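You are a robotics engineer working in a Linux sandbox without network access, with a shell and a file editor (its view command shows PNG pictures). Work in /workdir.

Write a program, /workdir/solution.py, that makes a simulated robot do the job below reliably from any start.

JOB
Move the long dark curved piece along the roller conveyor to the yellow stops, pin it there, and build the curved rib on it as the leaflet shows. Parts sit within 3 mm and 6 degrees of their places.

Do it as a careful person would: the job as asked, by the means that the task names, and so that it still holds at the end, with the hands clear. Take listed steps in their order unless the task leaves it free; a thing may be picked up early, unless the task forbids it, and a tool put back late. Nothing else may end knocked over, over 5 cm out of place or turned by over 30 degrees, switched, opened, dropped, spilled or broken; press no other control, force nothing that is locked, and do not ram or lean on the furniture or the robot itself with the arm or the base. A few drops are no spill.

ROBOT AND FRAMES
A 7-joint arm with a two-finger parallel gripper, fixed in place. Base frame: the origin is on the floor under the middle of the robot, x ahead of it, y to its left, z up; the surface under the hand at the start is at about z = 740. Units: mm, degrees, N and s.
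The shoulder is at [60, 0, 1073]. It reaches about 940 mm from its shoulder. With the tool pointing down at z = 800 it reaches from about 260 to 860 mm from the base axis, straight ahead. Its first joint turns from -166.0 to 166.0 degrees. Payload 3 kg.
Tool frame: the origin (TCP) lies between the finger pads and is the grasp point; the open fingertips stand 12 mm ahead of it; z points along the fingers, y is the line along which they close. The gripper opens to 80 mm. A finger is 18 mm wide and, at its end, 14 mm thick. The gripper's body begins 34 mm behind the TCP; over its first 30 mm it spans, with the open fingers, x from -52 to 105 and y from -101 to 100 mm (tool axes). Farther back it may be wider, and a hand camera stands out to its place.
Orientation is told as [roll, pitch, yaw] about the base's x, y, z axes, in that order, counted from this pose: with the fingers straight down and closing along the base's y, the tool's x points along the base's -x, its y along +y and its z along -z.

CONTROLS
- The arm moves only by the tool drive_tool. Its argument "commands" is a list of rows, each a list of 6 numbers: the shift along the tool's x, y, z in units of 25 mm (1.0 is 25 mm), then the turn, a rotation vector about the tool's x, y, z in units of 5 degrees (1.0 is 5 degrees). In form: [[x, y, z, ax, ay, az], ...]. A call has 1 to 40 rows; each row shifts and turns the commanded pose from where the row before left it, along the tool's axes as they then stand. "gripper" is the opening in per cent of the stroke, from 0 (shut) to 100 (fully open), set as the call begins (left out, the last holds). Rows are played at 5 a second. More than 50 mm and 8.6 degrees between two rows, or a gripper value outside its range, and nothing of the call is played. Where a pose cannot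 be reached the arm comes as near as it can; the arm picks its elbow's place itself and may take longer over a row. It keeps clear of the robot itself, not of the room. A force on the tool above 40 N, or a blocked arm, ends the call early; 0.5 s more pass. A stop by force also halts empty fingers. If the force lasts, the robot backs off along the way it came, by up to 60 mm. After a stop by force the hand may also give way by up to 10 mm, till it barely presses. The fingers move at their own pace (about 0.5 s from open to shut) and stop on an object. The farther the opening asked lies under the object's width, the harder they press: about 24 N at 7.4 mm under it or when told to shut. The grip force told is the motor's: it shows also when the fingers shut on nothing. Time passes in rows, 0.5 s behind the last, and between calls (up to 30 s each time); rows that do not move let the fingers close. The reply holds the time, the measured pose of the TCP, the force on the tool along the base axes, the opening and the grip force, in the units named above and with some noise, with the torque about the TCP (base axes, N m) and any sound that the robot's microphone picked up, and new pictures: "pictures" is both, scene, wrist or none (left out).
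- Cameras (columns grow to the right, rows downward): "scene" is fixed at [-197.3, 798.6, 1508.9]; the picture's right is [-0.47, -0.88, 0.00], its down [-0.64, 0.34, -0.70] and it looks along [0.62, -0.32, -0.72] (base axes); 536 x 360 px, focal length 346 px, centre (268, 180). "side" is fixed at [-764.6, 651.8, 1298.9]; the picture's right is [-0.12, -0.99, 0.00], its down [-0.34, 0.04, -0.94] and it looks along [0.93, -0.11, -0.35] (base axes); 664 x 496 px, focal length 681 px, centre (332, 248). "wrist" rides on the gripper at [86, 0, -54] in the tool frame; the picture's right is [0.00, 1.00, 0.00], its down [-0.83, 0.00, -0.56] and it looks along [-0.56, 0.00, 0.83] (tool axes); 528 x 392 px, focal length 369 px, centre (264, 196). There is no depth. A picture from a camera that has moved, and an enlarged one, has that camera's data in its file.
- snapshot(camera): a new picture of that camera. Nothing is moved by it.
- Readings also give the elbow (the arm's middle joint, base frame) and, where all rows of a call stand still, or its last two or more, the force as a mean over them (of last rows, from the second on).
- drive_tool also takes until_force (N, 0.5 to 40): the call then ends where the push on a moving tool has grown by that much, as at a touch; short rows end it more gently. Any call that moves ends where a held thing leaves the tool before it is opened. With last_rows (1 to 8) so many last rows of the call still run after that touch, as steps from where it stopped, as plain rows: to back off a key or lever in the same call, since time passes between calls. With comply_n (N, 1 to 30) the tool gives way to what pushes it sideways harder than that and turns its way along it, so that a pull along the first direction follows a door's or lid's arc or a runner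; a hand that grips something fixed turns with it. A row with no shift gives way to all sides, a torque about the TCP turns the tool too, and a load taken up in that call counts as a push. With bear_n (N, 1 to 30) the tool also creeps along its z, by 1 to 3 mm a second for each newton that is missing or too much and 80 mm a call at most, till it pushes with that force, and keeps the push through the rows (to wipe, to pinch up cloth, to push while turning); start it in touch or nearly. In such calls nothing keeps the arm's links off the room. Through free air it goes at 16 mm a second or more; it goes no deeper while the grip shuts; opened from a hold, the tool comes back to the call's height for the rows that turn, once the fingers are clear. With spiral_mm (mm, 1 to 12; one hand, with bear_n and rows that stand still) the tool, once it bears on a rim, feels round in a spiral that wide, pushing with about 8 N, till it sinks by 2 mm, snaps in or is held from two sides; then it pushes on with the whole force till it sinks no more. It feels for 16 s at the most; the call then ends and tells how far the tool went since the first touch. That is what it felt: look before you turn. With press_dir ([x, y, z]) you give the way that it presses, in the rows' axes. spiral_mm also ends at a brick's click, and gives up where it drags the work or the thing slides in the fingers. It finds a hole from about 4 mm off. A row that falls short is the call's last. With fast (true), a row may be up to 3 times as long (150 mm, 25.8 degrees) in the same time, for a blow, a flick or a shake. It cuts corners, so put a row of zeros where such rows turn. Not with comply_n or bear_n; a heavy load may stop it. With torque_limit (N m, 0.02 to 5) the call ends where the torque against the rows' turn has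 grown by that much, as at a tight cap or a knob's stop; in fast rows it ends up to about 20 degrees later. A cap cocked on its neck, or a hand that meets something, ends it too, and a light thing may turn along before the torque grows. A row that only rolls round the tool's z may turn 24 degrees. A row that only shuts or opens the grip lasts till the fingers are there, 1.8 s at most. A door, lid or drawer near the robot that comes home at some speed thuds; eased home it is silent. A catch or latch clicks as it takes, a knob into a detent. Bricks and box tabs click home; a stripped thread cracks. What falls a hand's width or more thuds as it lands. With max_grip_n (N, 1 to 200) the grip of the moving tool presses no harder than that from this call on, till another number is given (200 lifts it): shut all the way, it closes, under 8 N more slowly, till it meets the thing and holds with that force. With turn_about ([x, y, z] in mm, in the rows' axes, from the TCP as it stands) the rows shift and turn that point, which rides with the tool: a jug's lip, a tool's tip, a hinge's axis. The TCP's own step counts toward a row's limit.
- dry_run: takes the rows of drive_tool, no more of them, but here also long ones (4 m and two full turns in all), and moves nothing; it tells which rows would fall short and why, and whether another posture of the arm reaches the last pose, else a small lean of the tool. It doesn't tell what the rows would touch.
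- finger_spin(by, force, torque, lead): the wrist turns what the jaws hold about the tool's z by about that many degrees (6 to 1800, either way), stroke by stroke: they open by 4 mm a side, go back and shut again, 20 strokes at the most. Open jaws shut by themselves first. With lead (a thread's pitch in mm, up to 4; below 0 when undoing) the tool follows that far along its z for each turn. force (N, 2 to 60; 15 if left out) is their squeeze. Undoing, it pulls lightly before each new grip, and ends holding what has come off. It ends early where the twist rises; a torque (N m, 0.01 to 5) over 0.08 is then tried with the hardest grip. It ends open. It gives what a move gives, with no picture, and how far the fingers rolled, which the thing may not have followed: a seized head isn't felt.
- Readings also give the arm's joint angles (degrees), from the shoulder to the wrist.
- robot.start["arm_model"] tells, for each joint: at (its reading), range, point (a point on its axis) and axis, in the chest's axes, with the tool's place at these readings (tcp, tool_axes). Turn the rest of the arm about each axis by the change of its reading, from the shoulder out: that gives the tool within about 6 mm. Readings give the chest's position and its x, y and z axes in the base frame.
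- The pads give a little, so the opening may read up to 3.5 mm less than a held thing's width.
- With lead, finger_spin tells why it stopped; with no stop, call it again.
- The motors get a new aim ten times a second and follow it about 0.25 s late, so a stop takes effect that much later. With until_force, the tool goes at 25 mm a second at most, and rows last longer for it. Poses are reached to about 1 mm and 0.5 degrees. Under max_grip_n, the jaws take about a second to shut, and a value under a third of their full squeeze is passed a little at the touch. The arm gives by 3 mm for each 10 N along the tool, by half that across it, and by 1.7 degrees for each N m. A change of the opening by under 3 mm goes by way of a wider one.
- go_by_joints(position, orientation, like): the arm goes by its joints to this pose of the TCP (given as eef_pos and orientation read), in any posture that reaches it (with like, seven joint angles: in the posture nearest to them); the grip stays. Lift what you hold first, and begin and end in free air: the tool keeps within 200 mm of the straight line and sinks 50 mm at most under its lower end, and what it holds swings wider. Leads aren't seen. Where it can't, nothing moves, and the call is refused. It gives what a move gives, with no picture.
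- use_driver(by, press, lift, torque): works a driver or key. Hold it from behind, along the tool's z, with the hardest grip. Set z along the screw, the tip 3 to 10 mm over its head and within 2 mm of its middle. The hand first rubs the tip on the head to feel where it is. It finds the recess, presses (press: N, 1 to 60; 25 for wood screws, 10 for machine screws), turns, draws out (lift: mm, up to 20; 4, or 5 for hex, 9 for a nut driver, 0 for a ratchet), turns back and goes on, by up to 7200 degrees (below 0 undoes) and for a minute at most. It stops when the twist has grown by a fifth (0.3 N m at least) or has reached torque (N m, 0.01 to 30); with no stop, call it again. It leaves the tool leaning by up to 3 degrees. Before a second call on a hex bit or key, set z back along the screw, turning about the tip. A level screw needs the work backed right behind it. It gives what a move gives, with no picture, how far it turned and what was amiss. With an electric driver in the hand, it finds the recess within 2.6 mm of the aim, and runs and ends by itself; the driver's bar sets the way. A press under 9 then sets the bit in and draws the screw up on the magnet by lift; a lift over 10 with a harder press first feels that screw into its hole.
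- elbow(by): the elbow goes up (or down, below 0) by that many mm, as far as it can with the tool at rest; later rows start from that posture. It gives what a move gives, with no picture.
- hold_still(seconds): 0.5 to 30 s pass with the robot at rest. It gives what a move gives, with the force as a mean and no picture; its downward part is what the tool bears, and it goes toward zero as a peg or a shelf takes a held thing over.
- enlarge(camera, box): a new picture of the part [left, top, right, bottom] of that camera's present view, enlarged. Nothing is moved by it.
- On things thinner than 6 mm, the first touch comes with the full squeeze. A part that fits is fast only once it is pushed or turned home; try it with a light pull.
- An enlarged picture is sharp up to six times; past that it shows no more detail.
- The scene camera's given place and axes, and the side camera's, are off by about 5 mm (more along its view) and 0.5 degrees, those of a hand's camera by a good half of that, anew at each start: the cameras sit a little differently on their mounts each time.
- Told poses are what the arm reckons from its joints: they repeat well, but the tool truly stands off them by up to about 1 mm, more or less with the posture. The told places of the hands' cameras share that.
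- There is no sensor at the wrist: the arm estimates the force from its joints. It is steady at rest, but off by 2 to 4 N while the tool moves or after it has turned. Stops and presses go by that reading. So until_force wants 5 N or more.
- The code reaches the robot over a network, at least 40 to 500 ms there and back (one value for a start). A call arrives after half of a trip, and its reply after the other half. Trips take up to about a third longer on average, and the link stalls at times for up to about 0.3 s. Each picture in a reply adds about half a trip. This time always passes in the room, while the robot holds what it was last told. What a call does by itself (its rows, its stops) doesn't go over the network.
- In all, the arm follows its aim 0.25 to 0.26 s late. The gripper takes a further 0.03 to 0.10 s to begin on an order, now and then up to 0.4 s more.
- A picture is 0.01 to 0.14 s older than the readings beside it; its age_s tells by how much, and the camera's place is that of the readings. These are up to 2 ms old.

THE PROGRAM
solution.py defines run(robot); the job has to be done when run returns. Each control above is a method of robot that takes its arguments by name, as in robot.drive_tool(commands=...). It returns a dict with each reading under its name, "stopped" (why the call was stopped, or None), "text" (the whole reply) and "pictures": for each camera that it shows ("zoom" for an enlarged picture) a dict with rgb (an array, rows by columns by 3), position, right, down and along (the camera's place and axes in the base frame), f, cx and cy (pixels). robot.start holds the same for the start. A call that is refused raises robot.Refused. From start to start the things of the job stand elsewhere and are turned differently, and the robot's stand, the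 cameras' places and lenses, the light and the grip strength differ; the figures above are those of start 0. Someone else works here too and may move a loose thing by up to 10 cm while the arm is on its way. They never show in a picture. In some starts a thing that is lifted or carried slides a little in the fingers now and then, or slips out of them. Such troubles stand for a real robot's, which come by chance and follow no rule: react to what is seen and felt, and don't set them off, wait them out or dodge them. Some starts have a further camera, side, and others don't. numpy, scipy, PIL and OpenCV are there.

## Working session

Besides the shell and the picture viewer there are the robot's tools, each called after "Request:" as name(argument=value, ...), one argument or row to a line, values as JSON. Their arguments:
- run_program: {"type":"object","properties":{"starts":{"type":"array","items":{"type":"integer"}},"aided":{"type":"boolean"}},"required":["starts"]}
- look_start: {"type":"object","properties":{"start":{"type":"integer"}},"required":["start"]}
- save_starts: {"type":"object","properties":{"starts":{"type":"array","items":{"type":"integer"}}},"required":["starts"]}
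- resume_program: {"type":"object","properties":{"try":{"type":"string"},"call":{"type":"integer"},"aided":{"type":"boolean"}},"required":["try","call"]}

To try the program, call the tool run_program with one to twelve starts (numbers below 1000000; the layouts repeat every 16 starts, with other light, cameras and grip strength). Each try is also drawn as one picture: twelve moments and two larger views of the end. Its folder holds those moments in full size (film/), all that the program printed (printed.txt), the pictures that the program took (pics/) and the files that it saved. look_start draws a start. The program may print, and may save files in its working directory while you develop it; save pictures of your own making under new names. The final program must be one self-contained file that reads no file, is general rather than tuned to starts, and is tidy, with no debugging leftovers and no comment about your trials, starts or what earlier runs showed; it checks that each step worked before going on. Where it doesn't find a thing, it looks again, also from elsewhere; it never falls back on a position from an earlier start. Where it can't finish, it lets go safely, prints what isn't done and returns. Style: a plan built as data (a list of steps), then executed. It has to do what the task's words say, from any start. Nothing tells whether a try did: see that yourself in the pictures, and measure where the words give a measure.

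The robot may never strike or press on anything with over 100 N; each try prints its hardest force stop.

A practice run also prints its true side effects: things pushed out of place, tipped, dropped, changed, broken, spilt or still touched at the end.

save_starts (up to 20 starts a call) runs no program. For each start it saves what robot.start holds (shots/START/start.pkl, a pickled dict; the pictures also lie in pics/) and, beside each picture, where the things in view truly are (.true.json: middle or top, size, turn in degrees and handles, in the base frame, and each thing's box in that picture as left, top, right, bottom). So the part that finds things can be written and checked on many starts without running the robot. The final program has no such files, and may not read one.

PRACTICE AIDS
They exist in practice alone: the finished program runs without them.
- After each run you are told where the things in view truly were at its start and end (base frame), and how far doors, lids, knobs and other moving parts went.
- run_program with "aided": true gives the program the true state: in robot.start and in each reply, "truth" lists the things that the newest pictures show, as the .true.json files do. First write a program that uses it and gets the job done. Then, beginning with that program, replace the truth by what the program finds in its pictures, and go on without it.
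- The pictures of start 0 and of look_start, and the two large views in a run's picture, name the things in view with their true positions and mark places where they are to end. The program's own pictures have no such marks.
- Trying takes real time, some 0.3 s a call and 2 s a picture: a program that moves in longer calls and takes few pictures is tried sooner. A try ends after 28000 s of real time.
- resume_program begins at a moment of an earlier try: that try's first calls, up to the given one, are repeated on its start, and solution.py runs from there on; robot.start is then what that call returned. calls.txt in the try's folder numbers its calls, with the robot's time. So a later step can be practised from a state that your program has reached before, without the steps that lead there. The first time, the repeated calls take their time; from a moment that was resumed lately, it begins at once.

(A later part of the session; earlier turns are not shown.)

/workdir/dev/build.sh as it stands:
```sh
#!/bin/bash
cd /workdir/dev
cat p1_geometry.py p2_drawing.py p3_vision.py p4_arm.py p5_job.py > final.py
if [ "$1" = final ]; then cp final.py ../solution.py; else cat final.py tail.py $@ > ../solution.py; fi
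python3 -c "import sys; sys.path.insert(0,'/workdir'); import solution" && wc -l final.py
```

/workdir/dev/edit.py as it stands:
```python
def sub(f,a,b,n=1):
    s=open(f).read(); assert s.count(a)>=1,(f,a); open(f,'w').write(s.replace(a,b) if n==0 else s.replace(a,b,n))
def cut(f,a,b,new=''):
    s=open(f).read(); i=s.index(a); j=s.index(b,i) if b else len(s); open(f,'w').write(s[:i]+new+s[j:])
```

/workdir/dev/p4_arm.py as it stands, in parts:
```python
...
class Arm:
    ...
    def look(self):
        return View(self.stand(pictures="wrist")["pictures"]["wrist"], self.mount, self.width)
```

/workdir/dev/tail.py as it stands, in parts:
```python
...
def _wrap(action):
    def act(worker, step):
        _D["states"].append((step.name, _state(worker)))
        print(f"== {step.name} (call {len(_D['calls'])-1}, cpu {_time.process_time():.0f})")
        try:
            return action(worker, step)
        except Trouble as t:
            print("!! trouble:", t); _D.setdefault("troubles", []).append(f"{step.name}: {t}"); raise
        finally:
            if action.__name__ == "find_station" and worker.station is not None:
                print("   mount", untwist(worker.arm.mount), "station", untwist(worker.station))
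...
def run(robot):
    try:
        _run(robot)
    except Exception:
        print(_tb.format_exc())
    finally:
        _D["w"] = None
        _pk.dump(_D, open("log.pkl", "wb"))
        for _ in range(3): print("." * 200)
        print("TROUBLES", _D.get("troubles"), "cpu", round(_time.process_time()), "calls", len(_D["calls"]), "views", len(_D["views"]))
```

```bash
cd /workdir; cut -c1-175 runs/014*/printed.txt
```

```text
  c0 t167 [579.2 508.1 880.2] lean 0.7 yaw 12.8 st 640 w 19.6 f [1.4 0.8 0.4]  
== web 2 (call 0, cpu 0)
  c1 t168 [-95.12  19.07  91.96] lean 0.7 yaw 12.8 st 640 w 19.6 f [1.4 1.2 0.1]  
  c2 t170 [-172.21 -159.84   47.26] lean 0.4 yaw -7.3 st 464 w 19.6 f [ 1.1  0.7 -0.5]  
  c3 t171 [-172.07 -159.56   47.26] lean 0.3 yaw -7.2 st 464 w 19.6 f [ 1.6  0.9 -0.5]  
   fit#0 WEB_SHAPE v[1] sup 0.95 at [-171.8  -159.02  -37.4     0.      0.     90.13] moved [ 0.48 -0.5  -0.1   0.    0.    0.13]
  c4 t172 [-172.14 -159.49   27.86] lean 0.3 yaw -7.2 st 466 w 19.6 f [1.2 1.1 0.3]  
  c5 t174 [-172.29 -158.92   -2.84] lean 0.3 yaw -7.2 st 471 w 19.6 f [-1.9  0.  -0.2]  
  c6 t176 [-172.36 -158.85   -2.64] lean 0.2 yaw -7.2 st 473 w 5.8 f [-1.6  0.7 -0.2]  
  c7 t177 [-172.14 -159.2    12.16] lean 0.2 yaw -7.2 st 470 w 5.8 f [ 1.2  0.4 -2.2]  
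  c8 t179 [-31.14  26.42  63.36] lean 0.5 yaw 9.8 st 651 w 5.8 f [-2.3  0.4 -1.9]  
  c9 t180 [-31.07  26.5   63.16] lean 0.4 yaw 9.6 st 651 w 5.8 f [-1.3  0.5 -1.2]  
   fit#1 WEB_SHAPE v[2] sup 0.94 at [-31.14  26.25  28.52  -0.14   0.03  94.13] moved [ 0.16  0.05 -0.03  0.07 -0.1   0.01]
   fit#2 LONG_SHAPE v[2] sup 0.98 at [ 0.37 27.36  0.05  0.    0.    0.  ] moved [-0.12  0.    0.2   0.    0.    0.01]
  c10 t181 [-32.2   26.64  53.36] lean 0.4 yaw 9.5 st 651 w 5.8 f [-0.8 -0.7 -0.8]  
  c11 t183 [-32.13  27.41  42.36] lean 0.4 yaw 9.5 st 652 w 5.8 f [-0.3  0.2  1.8] stopped in row 6: the force on the tool changed by 
  c12 t184 [-32.13  27.41  42.36] lean 0.4 yaw 9.5 st 652 w 19.6 f [-0.5  0.8  1.5]  
  c13 t186 [-31.99  27.13  91.96] lean 0.4 yaw 9.5 st 651 w 19.6 f [ 0.9  1.  -1.6]  
  c14 t186 [-32.06  27.06  91.86] lean 0.4 yaw 9.5 st 651 w 19.6 f [ 0.8  1.  -1. ]  
   fit#3 WEB_SHAPE v[3] sup 0.92 at [-31.59  25.98   8.27  -0.08   0.07  94.15] moved [-0.24  0.01  0.22 -0.    0.09  0.07]
== web 3 (call 14, cpu 1)
  c15 t188 [-32.06  27.06  91.86] lean 0.4 yaw 9.5 st 651 w 19.6 f [ 0.6  0.9 -0.8]  
  c16 t190 [-218.18 -159.33   47.76] lean 0.0 yaw -11.6 st 473 w 19.6 f [ 0.5 -0.8  0.1]  
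  c17 t191 [-218.32 -159.47   47.76] lean 0.1 yaw -12.1 st 473 w 19.6 f [0.5 0.1 0.1]  
   fit#4 WEB_SHAPE v[4] sup 0.89 at [-217.77 -159.1   -37.51    0.      0.     89.77] moved [ 0.4  -0.53 -0.21  0.    0.   -0.23]
  c18 t192 [-217.61 -158.9    27.76] lean 0.1 yaw -12.0 st 475 w 19.6 f [-0.2  2.1 -0.9]  
  c19 t194 [-218.25 -159.11   -2.84] lean 0.1 yaw -12.1 st 480 w 19.6 f [-0.5 -1.3  2. ]  
  c20 t196 [-218.32 -159.19   -2.74] lean 0.1 yaw -12.1 st 479 w 5.6 f [-0.5 -1.4  1.7]  
  c21 t197 [-218.32 -159.61   12.06] lean 0.1 yaw -12.1 st 477 w 5.6 f [-0.3 -2.9 -1.3]  
  c22 t201 [33.14 26.14 63.86] lean 0.2 yaw 6.3 st 659 w 5.6 f [ 0.8 -1.2 -0.4]  
  c23 t202 [33.   26.14 63.96] lean 0.2 yaw 6.3 st 659 w 5.6 f [ 0.6 -1.6 -0.7]  
   fit#5 WEB_SHAPE v[5] sup 0.82 at [32.6  26.29 29.22 -0.08 -0.02 85.93] moved [ 0.08  0.19 -0.2   0.25 -0.05 -0.06]
   fit#6 LONG_SHAPE v[5] sup 0.98 at [ 0.34 27.31 -0.11  0.    0.    0.  ] moved [-0.04 -0.05 -0.17  0.    0.   -0.  ]
  c24 t203 [33.   26.28 53.66] lean 0.2 yaw 6.3 st 659 w 5.6 f [-0.6 -0.1 -0.4]  
  c25 t205 [32.36 26.78 42.16] lean 0.2 yaw 6.2 st 660 w 5.6 f [-0.3 -1.2  0.8] stopped in row 6: the force on the tool changed by 
  c26 t206 [32.78 25.65 42.16] lean 0.2 yaw 6.3 st 659 w 19.6 f [ 0.7 -2.2  0.4]  
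  c27 t208 [32.71 26.   92.66] lean 0.3 yaw 6.3 st 659 w 19.6 f [ 1.  -0.7 -1.4]  
  c28 t208 [32.64 25.93 92.36] lean 0.2 yaw 6.3 st 658 w 19.6 f [ 0.7 -0.4 -1.4]  
   fit#7 WEB_SHAPE v[6] sup 0.95 at [32.31 25.9   8.53  0.45 -0.6  85.96] moved [-0.27 -0.02  0.65 -0.07 -0.67  0.03]
== web 4 (call 28, cpu 2)
  c29 t210 [32.64 25.93 92.36] lean 0.2 yaw 6.3 st 658 w 19.6 f [ 1.  -0.2 -1.4]  
  c30 t212 [-264.56 -159.66   48.06] lean 0.2 yaw -16.7 st 483 w 19.6 f [ 1.7 -0.9  0.7]  
  c31 t213 [-264.7  -159.66   48.06] lean 0.2 yaw -16.8 st 484 w 19.6 f [ 1.1 -1.4  0.5]  
   fit#8 WEB_SHAPE v[7] sup 0.88 at [-263.65 -159.26  -37.36    0.      0.     89.35] moved [ 0.24 -0.65 -0.06  0.    0.   -0.65]
  c32 t214 [-263.93 -159.59   27.46] lean 0.1 yaw -17.2 st 486 w 19.6 f [ 1.9 -1.   0.8]  
  c33 t217 [-263.57 -159.09   -1.94] lean 0.1 yaw -17.1 st 490 w 19.6 f [-0.8 -0.6 -0.2]  
  c34 t218 [-263.5  -159.02   -1.94] lean 0.1 yaw -17.1 st 490 w 5.8 f [-1.2 -0.8 -0.2]  
  c35 t219 [-263.93 -158.6    13.26] lean 0.1 yaw -17.2 st 488 w 5.8 f [-0.8 -0.1 -2.4]  
  c36 t224 [95.23 17.44 63.86] lean 0.2 yaw 3.2 st 663 w 5.8 f [-0.4 -0.7 -2.1]  
  c37 t225 [95.16 17.51 63.96] lean 0.2 yaw 3.2 st 663 w 5.8 f [-0.4 -0.9 -2.3]  
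   fit#9 WEB_SHAPE v[8] sup 0.94 at [95.23 17.47 29.24  0.45 -0.28 77.88] moved [-0.03  0.03 -0.54 -0.03 -0.22  0.07]
   fit#10 LONG_SHAPE v[8] sup 0.98 at [ 0.59 27.08 -0.03  0.    0.   -0.01] moved [ 0.25 -0.23  0.08  0.    0.   -0.01]
  c38 t226 [95.23 17.58 54.76] lean 0.3 yaw 3.2 st 664 w 5.8 f [-1.  -1.1 -1.6]  
  c39 t228 [95.44 17.8  43.06] lean 0.3 yaw 3.2 st 665 w 5.8 f [ 0.  -0.5  1.5] stopped in row 6: the force on the tool changed by 
  c40 t230 [95.44 17.8  43.06] lean 0.3 yaw 3.1 st 665 w 19.8 f [ 0.8 -0.1  0.2]  
  c41 t231 [96.01 16.95 93.16] lean 0.1 yaw 3.2 st 663 w 19.8 f [ 1.2  0.6 -0.3]  
  c42 t232 [95.94 16.88 92.86] lean 0.3 yaw 3.2 st 664 w 19.8 f [ 1.1  0.3 -0.3]  
   fit#11 WEB_SHAPE v[9] sup 0.93 at [95.15 16.91  7.99 -0.2   0.34 77.89] moved [-0.11  0.7   0.02  0.06  0.36  0.12]
== strip (call 42, cpu 3)
  c43 t236 [-458.73 -162.28  222.96] lean 24.7 yaw 0.2 st 678 w 19.8 f [-0.6 -0.3 -0.7]  
  c44 t237 [-458.31 -162.    222.86] lean 24.7 yaw 0.1 st 678 w 19.8 f [-1.1 -0.4 -0.6]  
   fit#12 STRIP_SHAPE v[10] sup 0.97 at [-458.33 -211.68  -48.28   -0.31    0.08   -5.08] moved [-0.4   0.15 -0.28 -0.32  0.06  0.26]
   fit#13 STRIP_SHAPE v[10] sup 0.65 at [-522.28 -210.52  -48.31    0.01   -0.08    3.08] moved [-0.69  0.04 -0.31  0.01 -0.08 -0.26]
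   fit#14 STRIP_SHAPE v[10] sup 0.71 at [-395.21 -221.89  -48.21   -0.78   -0.07  -13.22] moved [-0.32  0.44 -0.21 -0.76 -0.17  0.81]
   fit#15 STRIP_SHAPE v[10] sup 0.39 at [-414.35 -217.78  -47.81   -0.37   -0.07  -10.73] moved [-1.02  0.2   0.19 -0.36 -0.11  0.4 ]
   fit#16 STRIP_SHAPE v[10] sup 0.96 at [-458.33 -211.63  -48.      0.07    0.01   -5.08] moved [ -2.6   -0.2  -12.     0.07   0.02   0.27]
   fit#17 STRIP_SHAPE v[10] sup 0.62 at [-522.39 -210.53  -42.66   -0.09    2.9     3.08] moved [-1.62 -0.11 -6.66 -0.    2.9  -0.25]
   fit#18 STRIP_SHAPE v[10] sup 0.68 at [-395.   -221.84  -43.94   -0.69   -2.52  -13.2 ] moved [ 0.5   0.5  -7.94 -0.38 -2.58  0.83]
  c45 t248 [-422.62 -265.69   96.56] lean 4.9 yaw -0.1 st 440 w 19.8 f [-0.3  0.6  0.4]  
  c46 t249 [-422.55 -265.62   96.46] lean 4.9 yaw -0.1 st 440 w 19.8 f [0.  0.3 0.4]  
   fit#19 STRIP_SHAPE v[10, 11] sup 0.95 at [-458.43 -211.65  -48.52    0.38    0.06   -5.05] moved [-0.1   0.02 -0.25  0.7   0.01  0.03]
  c47 t254 [-422.55 -265.62   96.56] lean 4.9 yaw -0.1 st 440 w 47.9 f [ 0.  -0.3  0.2]  
  c48 t256 [-458.11 -211.07   15.16] lean 0.3 yaw 49.4 st 526 w 47.9 f [-1.6  0.  -0.4]  
  c49 t257 [-458.18 -211.28   15.16] lean 0.3 yaw 49.3 st 525 w 47.9 f [-1.3 -0.1 -0.5]  
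   fit#20 STRIP_SHAPE v[12] sup 0.93 at [-458.47 -212.11  -48.07    0.      0.     -5.08] moved [-0.   -0.46  0.45  0.    0.   -0.03]
  c50 t258 [-458.25 -212.77   -4.34] lean 0.3 yaw 49.2 st 527 w 47.9 f [-1.9 -0.6  0.7]  
  c51 t261 [-458.46 -212.27  -34.84] lean 0.3 yaw 49.2 st 533 w 47.9 f [ 1.2  0.2 -0.6]  
  c52 t262 [-458.46 -212.55  -34.64] lean 0.3 yaw 49.2 st 534 w 33.8 f [ 0.7  0.8 -1.8]  
  c53 t263 [-457.97 -212.77  -19.64] lean 0.2 yaw 49.2 st 531 w 33.8 f [ 1.6  1.7 -5.7]  
  c54 t267 [  0.88 -22.61  83.66] lean 0.1 yaw 98.4 st 604 w 33.8 f [ 1.   1.1 -6.5]  
  c55 t268 [  0.45 -22.75  83.46] lean 0.1 yaw 98.4 st 604 w 33.8 f [ 1.6  0.9 -6.2]  
   fit#21 STRIP_SHAPE v[13] sup 0.84 at [  0.22 -22.63  69.99   0.05  -0.23  -0.24] moved [-0.26 -0.14 -0.03 -0.07  0.18  0.12]
   fit#22 LONG_SHAPE v[13] sup 0.97 at [ 0.29 26.98 -0.17  0.    0.   -0.  ] moved [-0.29 -0.1  -0.14  0.    0.    0.  ]
  c56 t270 [-0.03 26.6  72.76] lean 0.2 yaw 98.2 st 654 w 33.8 f [ 2.6  0.2 -4.9]  
  c57 t272 [ 0.4  27.03 61.36] lean 0.2 yaw 98.2 st 654 w 33.8 f [-1.8  0.8 -2.2] stopped in row 6: the force on the tool changed by 
  c58 t274 [ 0.4  27.03 61.36] lean 0.2 yaw 98.2 st 654 w 47.9 f [-1.2  1.8 -0.6]  
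  c59 t275 [  0.33  26.39 111.06] lean 0.2 yaw 98.2 st 654 w 47.9 f [-1.   0.5 -0.5]  
  c60 t276 [  0.19  26.53 111.16] lean 0.2 yaw 98.2 st 654 w 47.9 f [-0.8  0.7 -0.2]  
   fit#23 STRIP_SHAPE v[14] sup 0.91 at [ 0.26 27.37 47.63 -0.22  0.07  0.15] moved [-0.03  0.39 -0.21 -0.22  0.07  0.15]
== lug 1 (call 60, cpu 17)
  c61 t277 [  0.19  26.53 111.06] lean 0.2 yaw 98.2 st 654 w 47.9 f [-0.5  0.6 -0.3]  
  c62 t279 [ -41.54 -159.13   27.16] lean 0.2 yaw 96.6 st 466 w 47.9 f [-0.2  0.2 -0.7]  
  c63 t280 [ -41.61 -159.2    27.16] lean 0.2 yaw 96.6 st 467 w 47.9 f [-0.6  0.2 -1. ]  
   fit#24 LUG_SHAPE v[15] sup 0.98 at [ -40.92 -159.45  -37.23    0.      0.     89.97] moved [ 0.05 -0.38  0.07  0.    0.   -0.03]
  c64 t282 [ -41.33 -159.2     7.16] lean 0.2 yaw 96.6 st 469 w 47.9 f [-0.8  1.5  1.2]  
  c65 t284 [ -41.26 -159.13  -23.24] lean 0.2 yaw 96.6 st 475 w 47.9 f [ 0.3 -0.5 -1. ]  
  c66 t285 [ -41.33 -159.2   -23.34] lean 0.2 yaw 96.1 st 475 w 33.5 f [ 1.  -0.6 -1.8]  
  c67 t286 [ -42.11 -158.57   -8.64] lean 0.2 yaw 96.0 st 472 w 33.5 f [-0.2 -1.7 -3.4]  
  c68 t290 [-63.66  23.56  89.86] lean 0.3 yaw 11.3 st 643 w 33.5 f [-1.4 -1.4 -0.7]  
  c69 t291 [-63.45  23.77  90.26] lean 0.4 yaw 11.4 st 643 w 33.5 f [-1.4 -1.7 -1.2]  
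   fit#25 LUG_SHAPE v[16] sup 0.76 at [-63.3   23.84  76.88   0.18  -0.07   8.29] moved [-0.2   0.01 -0.6  -0.    0.03  0.07]
   fit#26 STRIP_SHAPE v[16] sup 0.95 at [ 0.67 27.79 48.05  0.    0.    0.19] moved [0.41 0.42 0.43 0.   0.   0.04]
  c70 t292 [-63.1   23.    80.46] lean 0.2 yaw 11.4 st 643 w 33.5 f [ 0.3 -2.1 -0.5]  
  c71 t294 [-62.96  23.56  69.56] lean 0.2 yaw 11.4 st 643 w 33.5 f [-2.   0.5  0.6] stopped in row 6: the force on the tool changed by 
  c72 t295 [-62.89  23.49  69.56] lean 0.2 yaw 11.4 st 643 w 47.5 f [-1.5  1.2 -0.4]  
  c73 t297 [-63.03  23.63 119.26] lean 0.2 yaw 11.4 st 645 w 47.5 f [ 0.3  2.5 -3.6]  
  c74 t298 [-63.03  23.63 119.26] lean 0.2 yaw 11.4 st 645 w 47.5 f [ 0.   2.4 -3.1]  
   fit#27 LUG_SHAPE v[17] sup 0.97 at [-63.01  23.29  56.38   0.39   0.01   8.36] moved [ 0.13  0.24  0.33  0.39 -0.02  0.02]
== lug 2 (call 74, cpu 18)
  c75 t299 [-63.03  23.63 119.26] lean 0.2 yaw 11.4 st 645 w 47.5 f [-0.2  2.2 -3.3]  
  c76 t302 [  50.52 -159.6    26.26] lean 0.0 yaw 105.5 st 483 w 47.5 f [-0.6  1.8 -0.6]  
  c77 t303 [  50.38 -159.45   26.26] lean 0.1 yaw 105.4 st 484 w 47.5 f [-0.4  1.8 -0.9]  
   fit#28 LUG_SHAPE v[18] sup 0.94 at [  50.76 -159.37  -37.14    0.      0.     89.73] moved [ 0.13 -0.06  0.16  0.    0.   -0.27]
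  c78 t304 [  50.88 -159.38    6.76] lean 0.1 yaw 105.5 st 486 w 47.5 f [-1.2  3.  -0.4]  
  c79 t307 [  50.81 -159.31  -22.74] lean 0.1 yaw 105.5 st 492 w 47.5 f [ 0.6 -1.9  0.1]  
  c80 t308 [  50.88 -159.38  -22.74] lean 0.1 yaw 105.5 st 492 w 33.5 f [ 0.4 -2.  -0.6]  
  c81 t309 [  50.45 -159.67   -7.24] lean 0.1 yaw 105.4 st 488 w 33.5 f [ 0.7 -1.8 -2.2]  
  c82 t314 [65.03 23.7  92.36] lean 0.1 yaw 5.1 st 662 w 33.5 f [ 0.1  0.  -1.5]  
  c83 t314 [65.38 23.63 92.56] lean 0.1 yaw 4.9 st 662 w 33.5 f [ 0.   0.8 -1.9]  
   fit#29 LUG_SHAPE v[19] sup 0.91 at [64.87 23.82 77.91 -0.35  0.21 -8.11] moved [-0.26  0.03  0.04 -0.05  0.36  0.06]
   fit#30 STRIP_SHAPE v[19] sup 0.95 at [ 0.45 28.18 47.95  0.    0.   -0.46] moved [-0.22  0.39 -0.1   0.    0.   -0.66]
  c84 t316 [64.4  22.64 81.76] lean 0.3 yaw 4.3 st 660 w 33.5 f [ 1.7  0.  -1. ]  
  c85 t318 [64.75 23.7  70.06] lean 0.3 yaw 4.3 st 661 w 33.5 f [-0.8 -2.1 -0.3] stopped in row 7: the force on the tool changed by 
  c86 t319 [64.75 23.7  70.06] lean 0.3 yaw 4.3 st 661 w 47.5 f [ 0.4 -1.6 -0.9]  
  c87 t320 [ 64.68  23.35 119.96] lean 0.3 yaw 4.3 st 662 w 47.5 f [-1.7 -1.  -0.6]  
  c88 t321 [ 64.61  23.42 119.96] lean 0.3 yaw 4.3 st 662 w 47.5 f [-1.8 -1.2 -0.3]  
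   fit#31 LUG_SHAPE v[20] sup 0.98 at [64.61 23.42 56.3   0.39  0.13 -8.27] moved [0.36 0.36 0.34 0.38 0.15 0.35]
== lifting eye (call 88, cpu 19)
  c89 t322 [ 64.61  23.42 119.96] lean 0.3 yaw 4.3 st 662 w 47.5 f [-1.6 -1.2 -0.6]  
  c90 t326 [   5.13 -158.66   39.96] lean 0.3 yaw 101.0 st 472 w 47.5 f [-2.1 -2.1  0.3]  
  c91 t327 [   5.06 -158.59   39.86] lean 0.3 yaw 100.9 st 472 w 47.5 f [-1.7 -2.   0.1]  
   fit#32 EYE_SHAPE v[21] sup 0.96 at [   4.71 -159.34  -37.45    0.      0.     89.85] moved [ 0.16 -0.01 -0.15  0.    0.   -0.15]
  c92 t328 [   5.62 -158.3    19.36] lean 0.3 yaw 101.1 st 474 w 47.5 f [-0.5 -2.1 -0.5]  
  c93 t330 [   5.41 -158.23  -10.04] lean 0.3 yaw 101.0 st 479 w 47.5 f [-3.2 -1.3  2.1]  
  c94 t332 [   5.41 -158.94   -9.84] lean 0.2 yaw 101.1 st 478 w 33.7 f [-4.5 -2.6  2.9]  
  c95 t333 [   5.83 -158.23    4.46] lean 0.3 yaw 101.1 st 477 w 33.7 f [-1.6  0.1 -2.9]  
  c96 t337 [  0.61  27.94 105.26] lean 0.2 yaw 7.6 st 655 w 33.7 f [-1.4  0.4 -0.5]  
  c97 t338 [  0.47  27.94 105.46] lean 0.2 yaw 7.7 st 655 w 33.7 f [-1.3  0.8 -0.9]  
   fit#33 EYE_SHAPE v[22] sup 0.98 at [ 0.35 29.46 77.86  0.24  0.07 -0.18] moved [-0.48  0.02  0.04 -0.23 -0.01 -0.03]
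   fit#34 STRIP_SHAPE v[22] sup 0.90 at [ 0.31 27.99 48.15  0.    0.   -0.  ] moved [-0.14 -0.19  0.2   0.    0.    0.46]
  c98 t339 [ 0.89 26.96 95.76] lean 0.2 yaw 7.8 st 654 w 33.7 f [-0.4  0.7 -0.5]  
  c99 t341 [ 0.68 27.31 83.16] lean 0.2 yaw 7.7 st 654 w 33.7 f [ 0.1 -0.2  1.7] stopped in row 7: the force on the tool changed by 
  c100 t342 [ 0.68 27.31 83.16] lean 0.2 yaw 7.7 st 654 w 47.7 f [ 0.8 -0.3  0.8]  
  c101 t344 [  0.75  27.66 133.06] lean 0.2 yaw 7.7 st 656 w 47.7 f [ 0.   0.5 -0.8]  
  c102 t344 [  0.68  27.73 132.96] lean 0.2 yaw 7.7 st 656 w 47.7 f [-0.2  0.6 -0.6]  
   fit#35 EYE_SHAPE v[23] sup 0.92 at [ 0.72 28.14 55.27 -0.1  -0.09 -0.41] moved [ 0.41  0.15 -0.89 -0.1  -0.09 -0.4 ]
...............................................................................................................................................................................
...............................................................................................................................................................................
...............................................................................................................................................................................
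TROUBLES None cpu 20 calls 103 views 24
```

View /workdir/runs/014_start0/film.png

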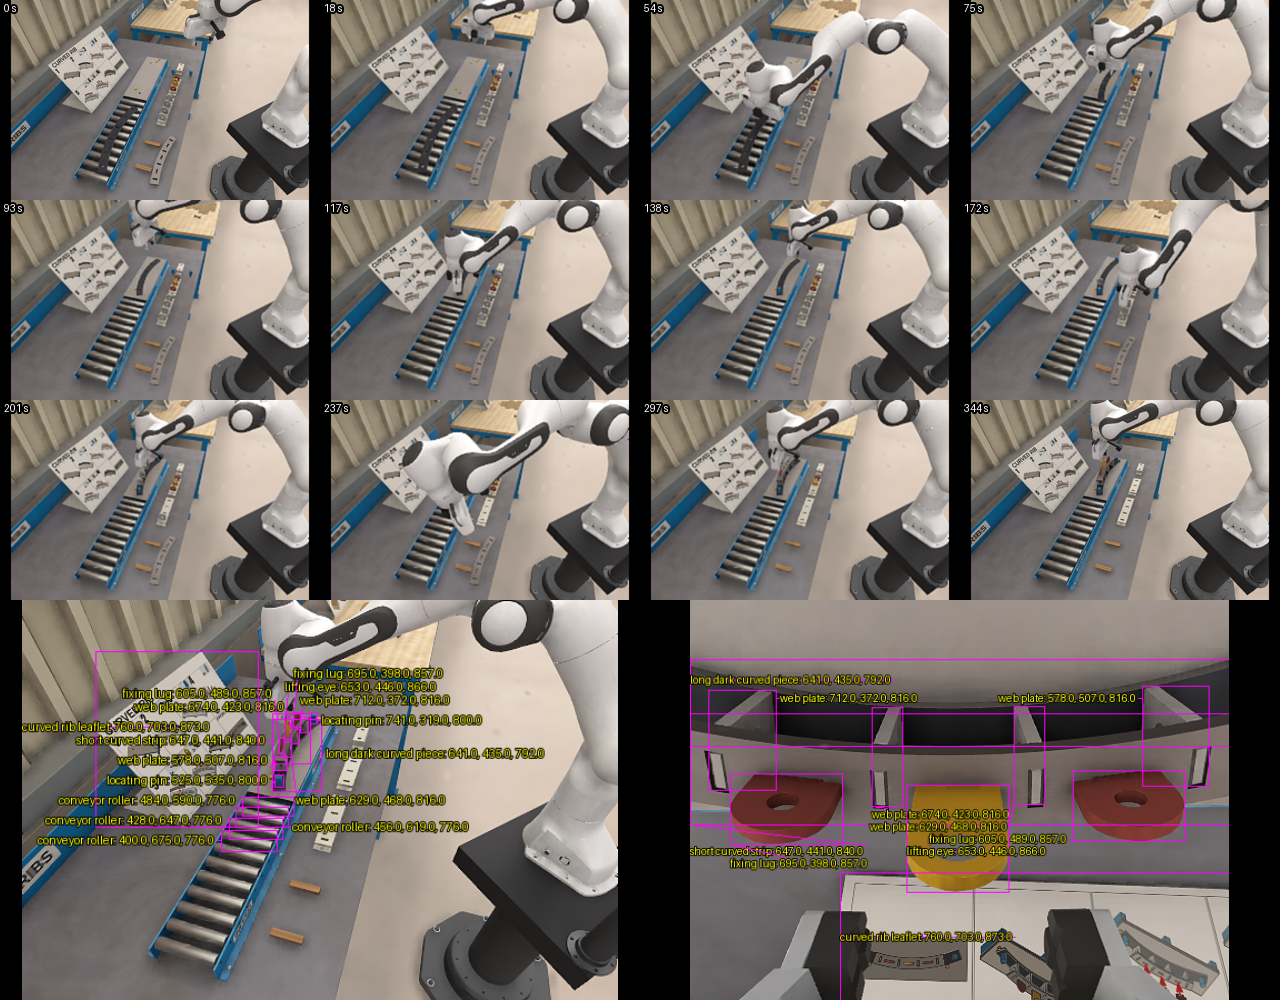

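```bash
cd /workdir/dev; python3 - <<'E'
from edit import *
sub('tail.py','for _ in range(3): print("." * 200)','print(" " * 1600 + ".")')
sub('tail.py','''_D.setdefault("troubles", []).append(f"{step.name}: {t}"); raise''','''_D.setdefault("troubles", []).append(f"{step.name}: {t}"); worker.arm.look(); raise''')
E
./build.sh
```

```text
1014 final.py
```

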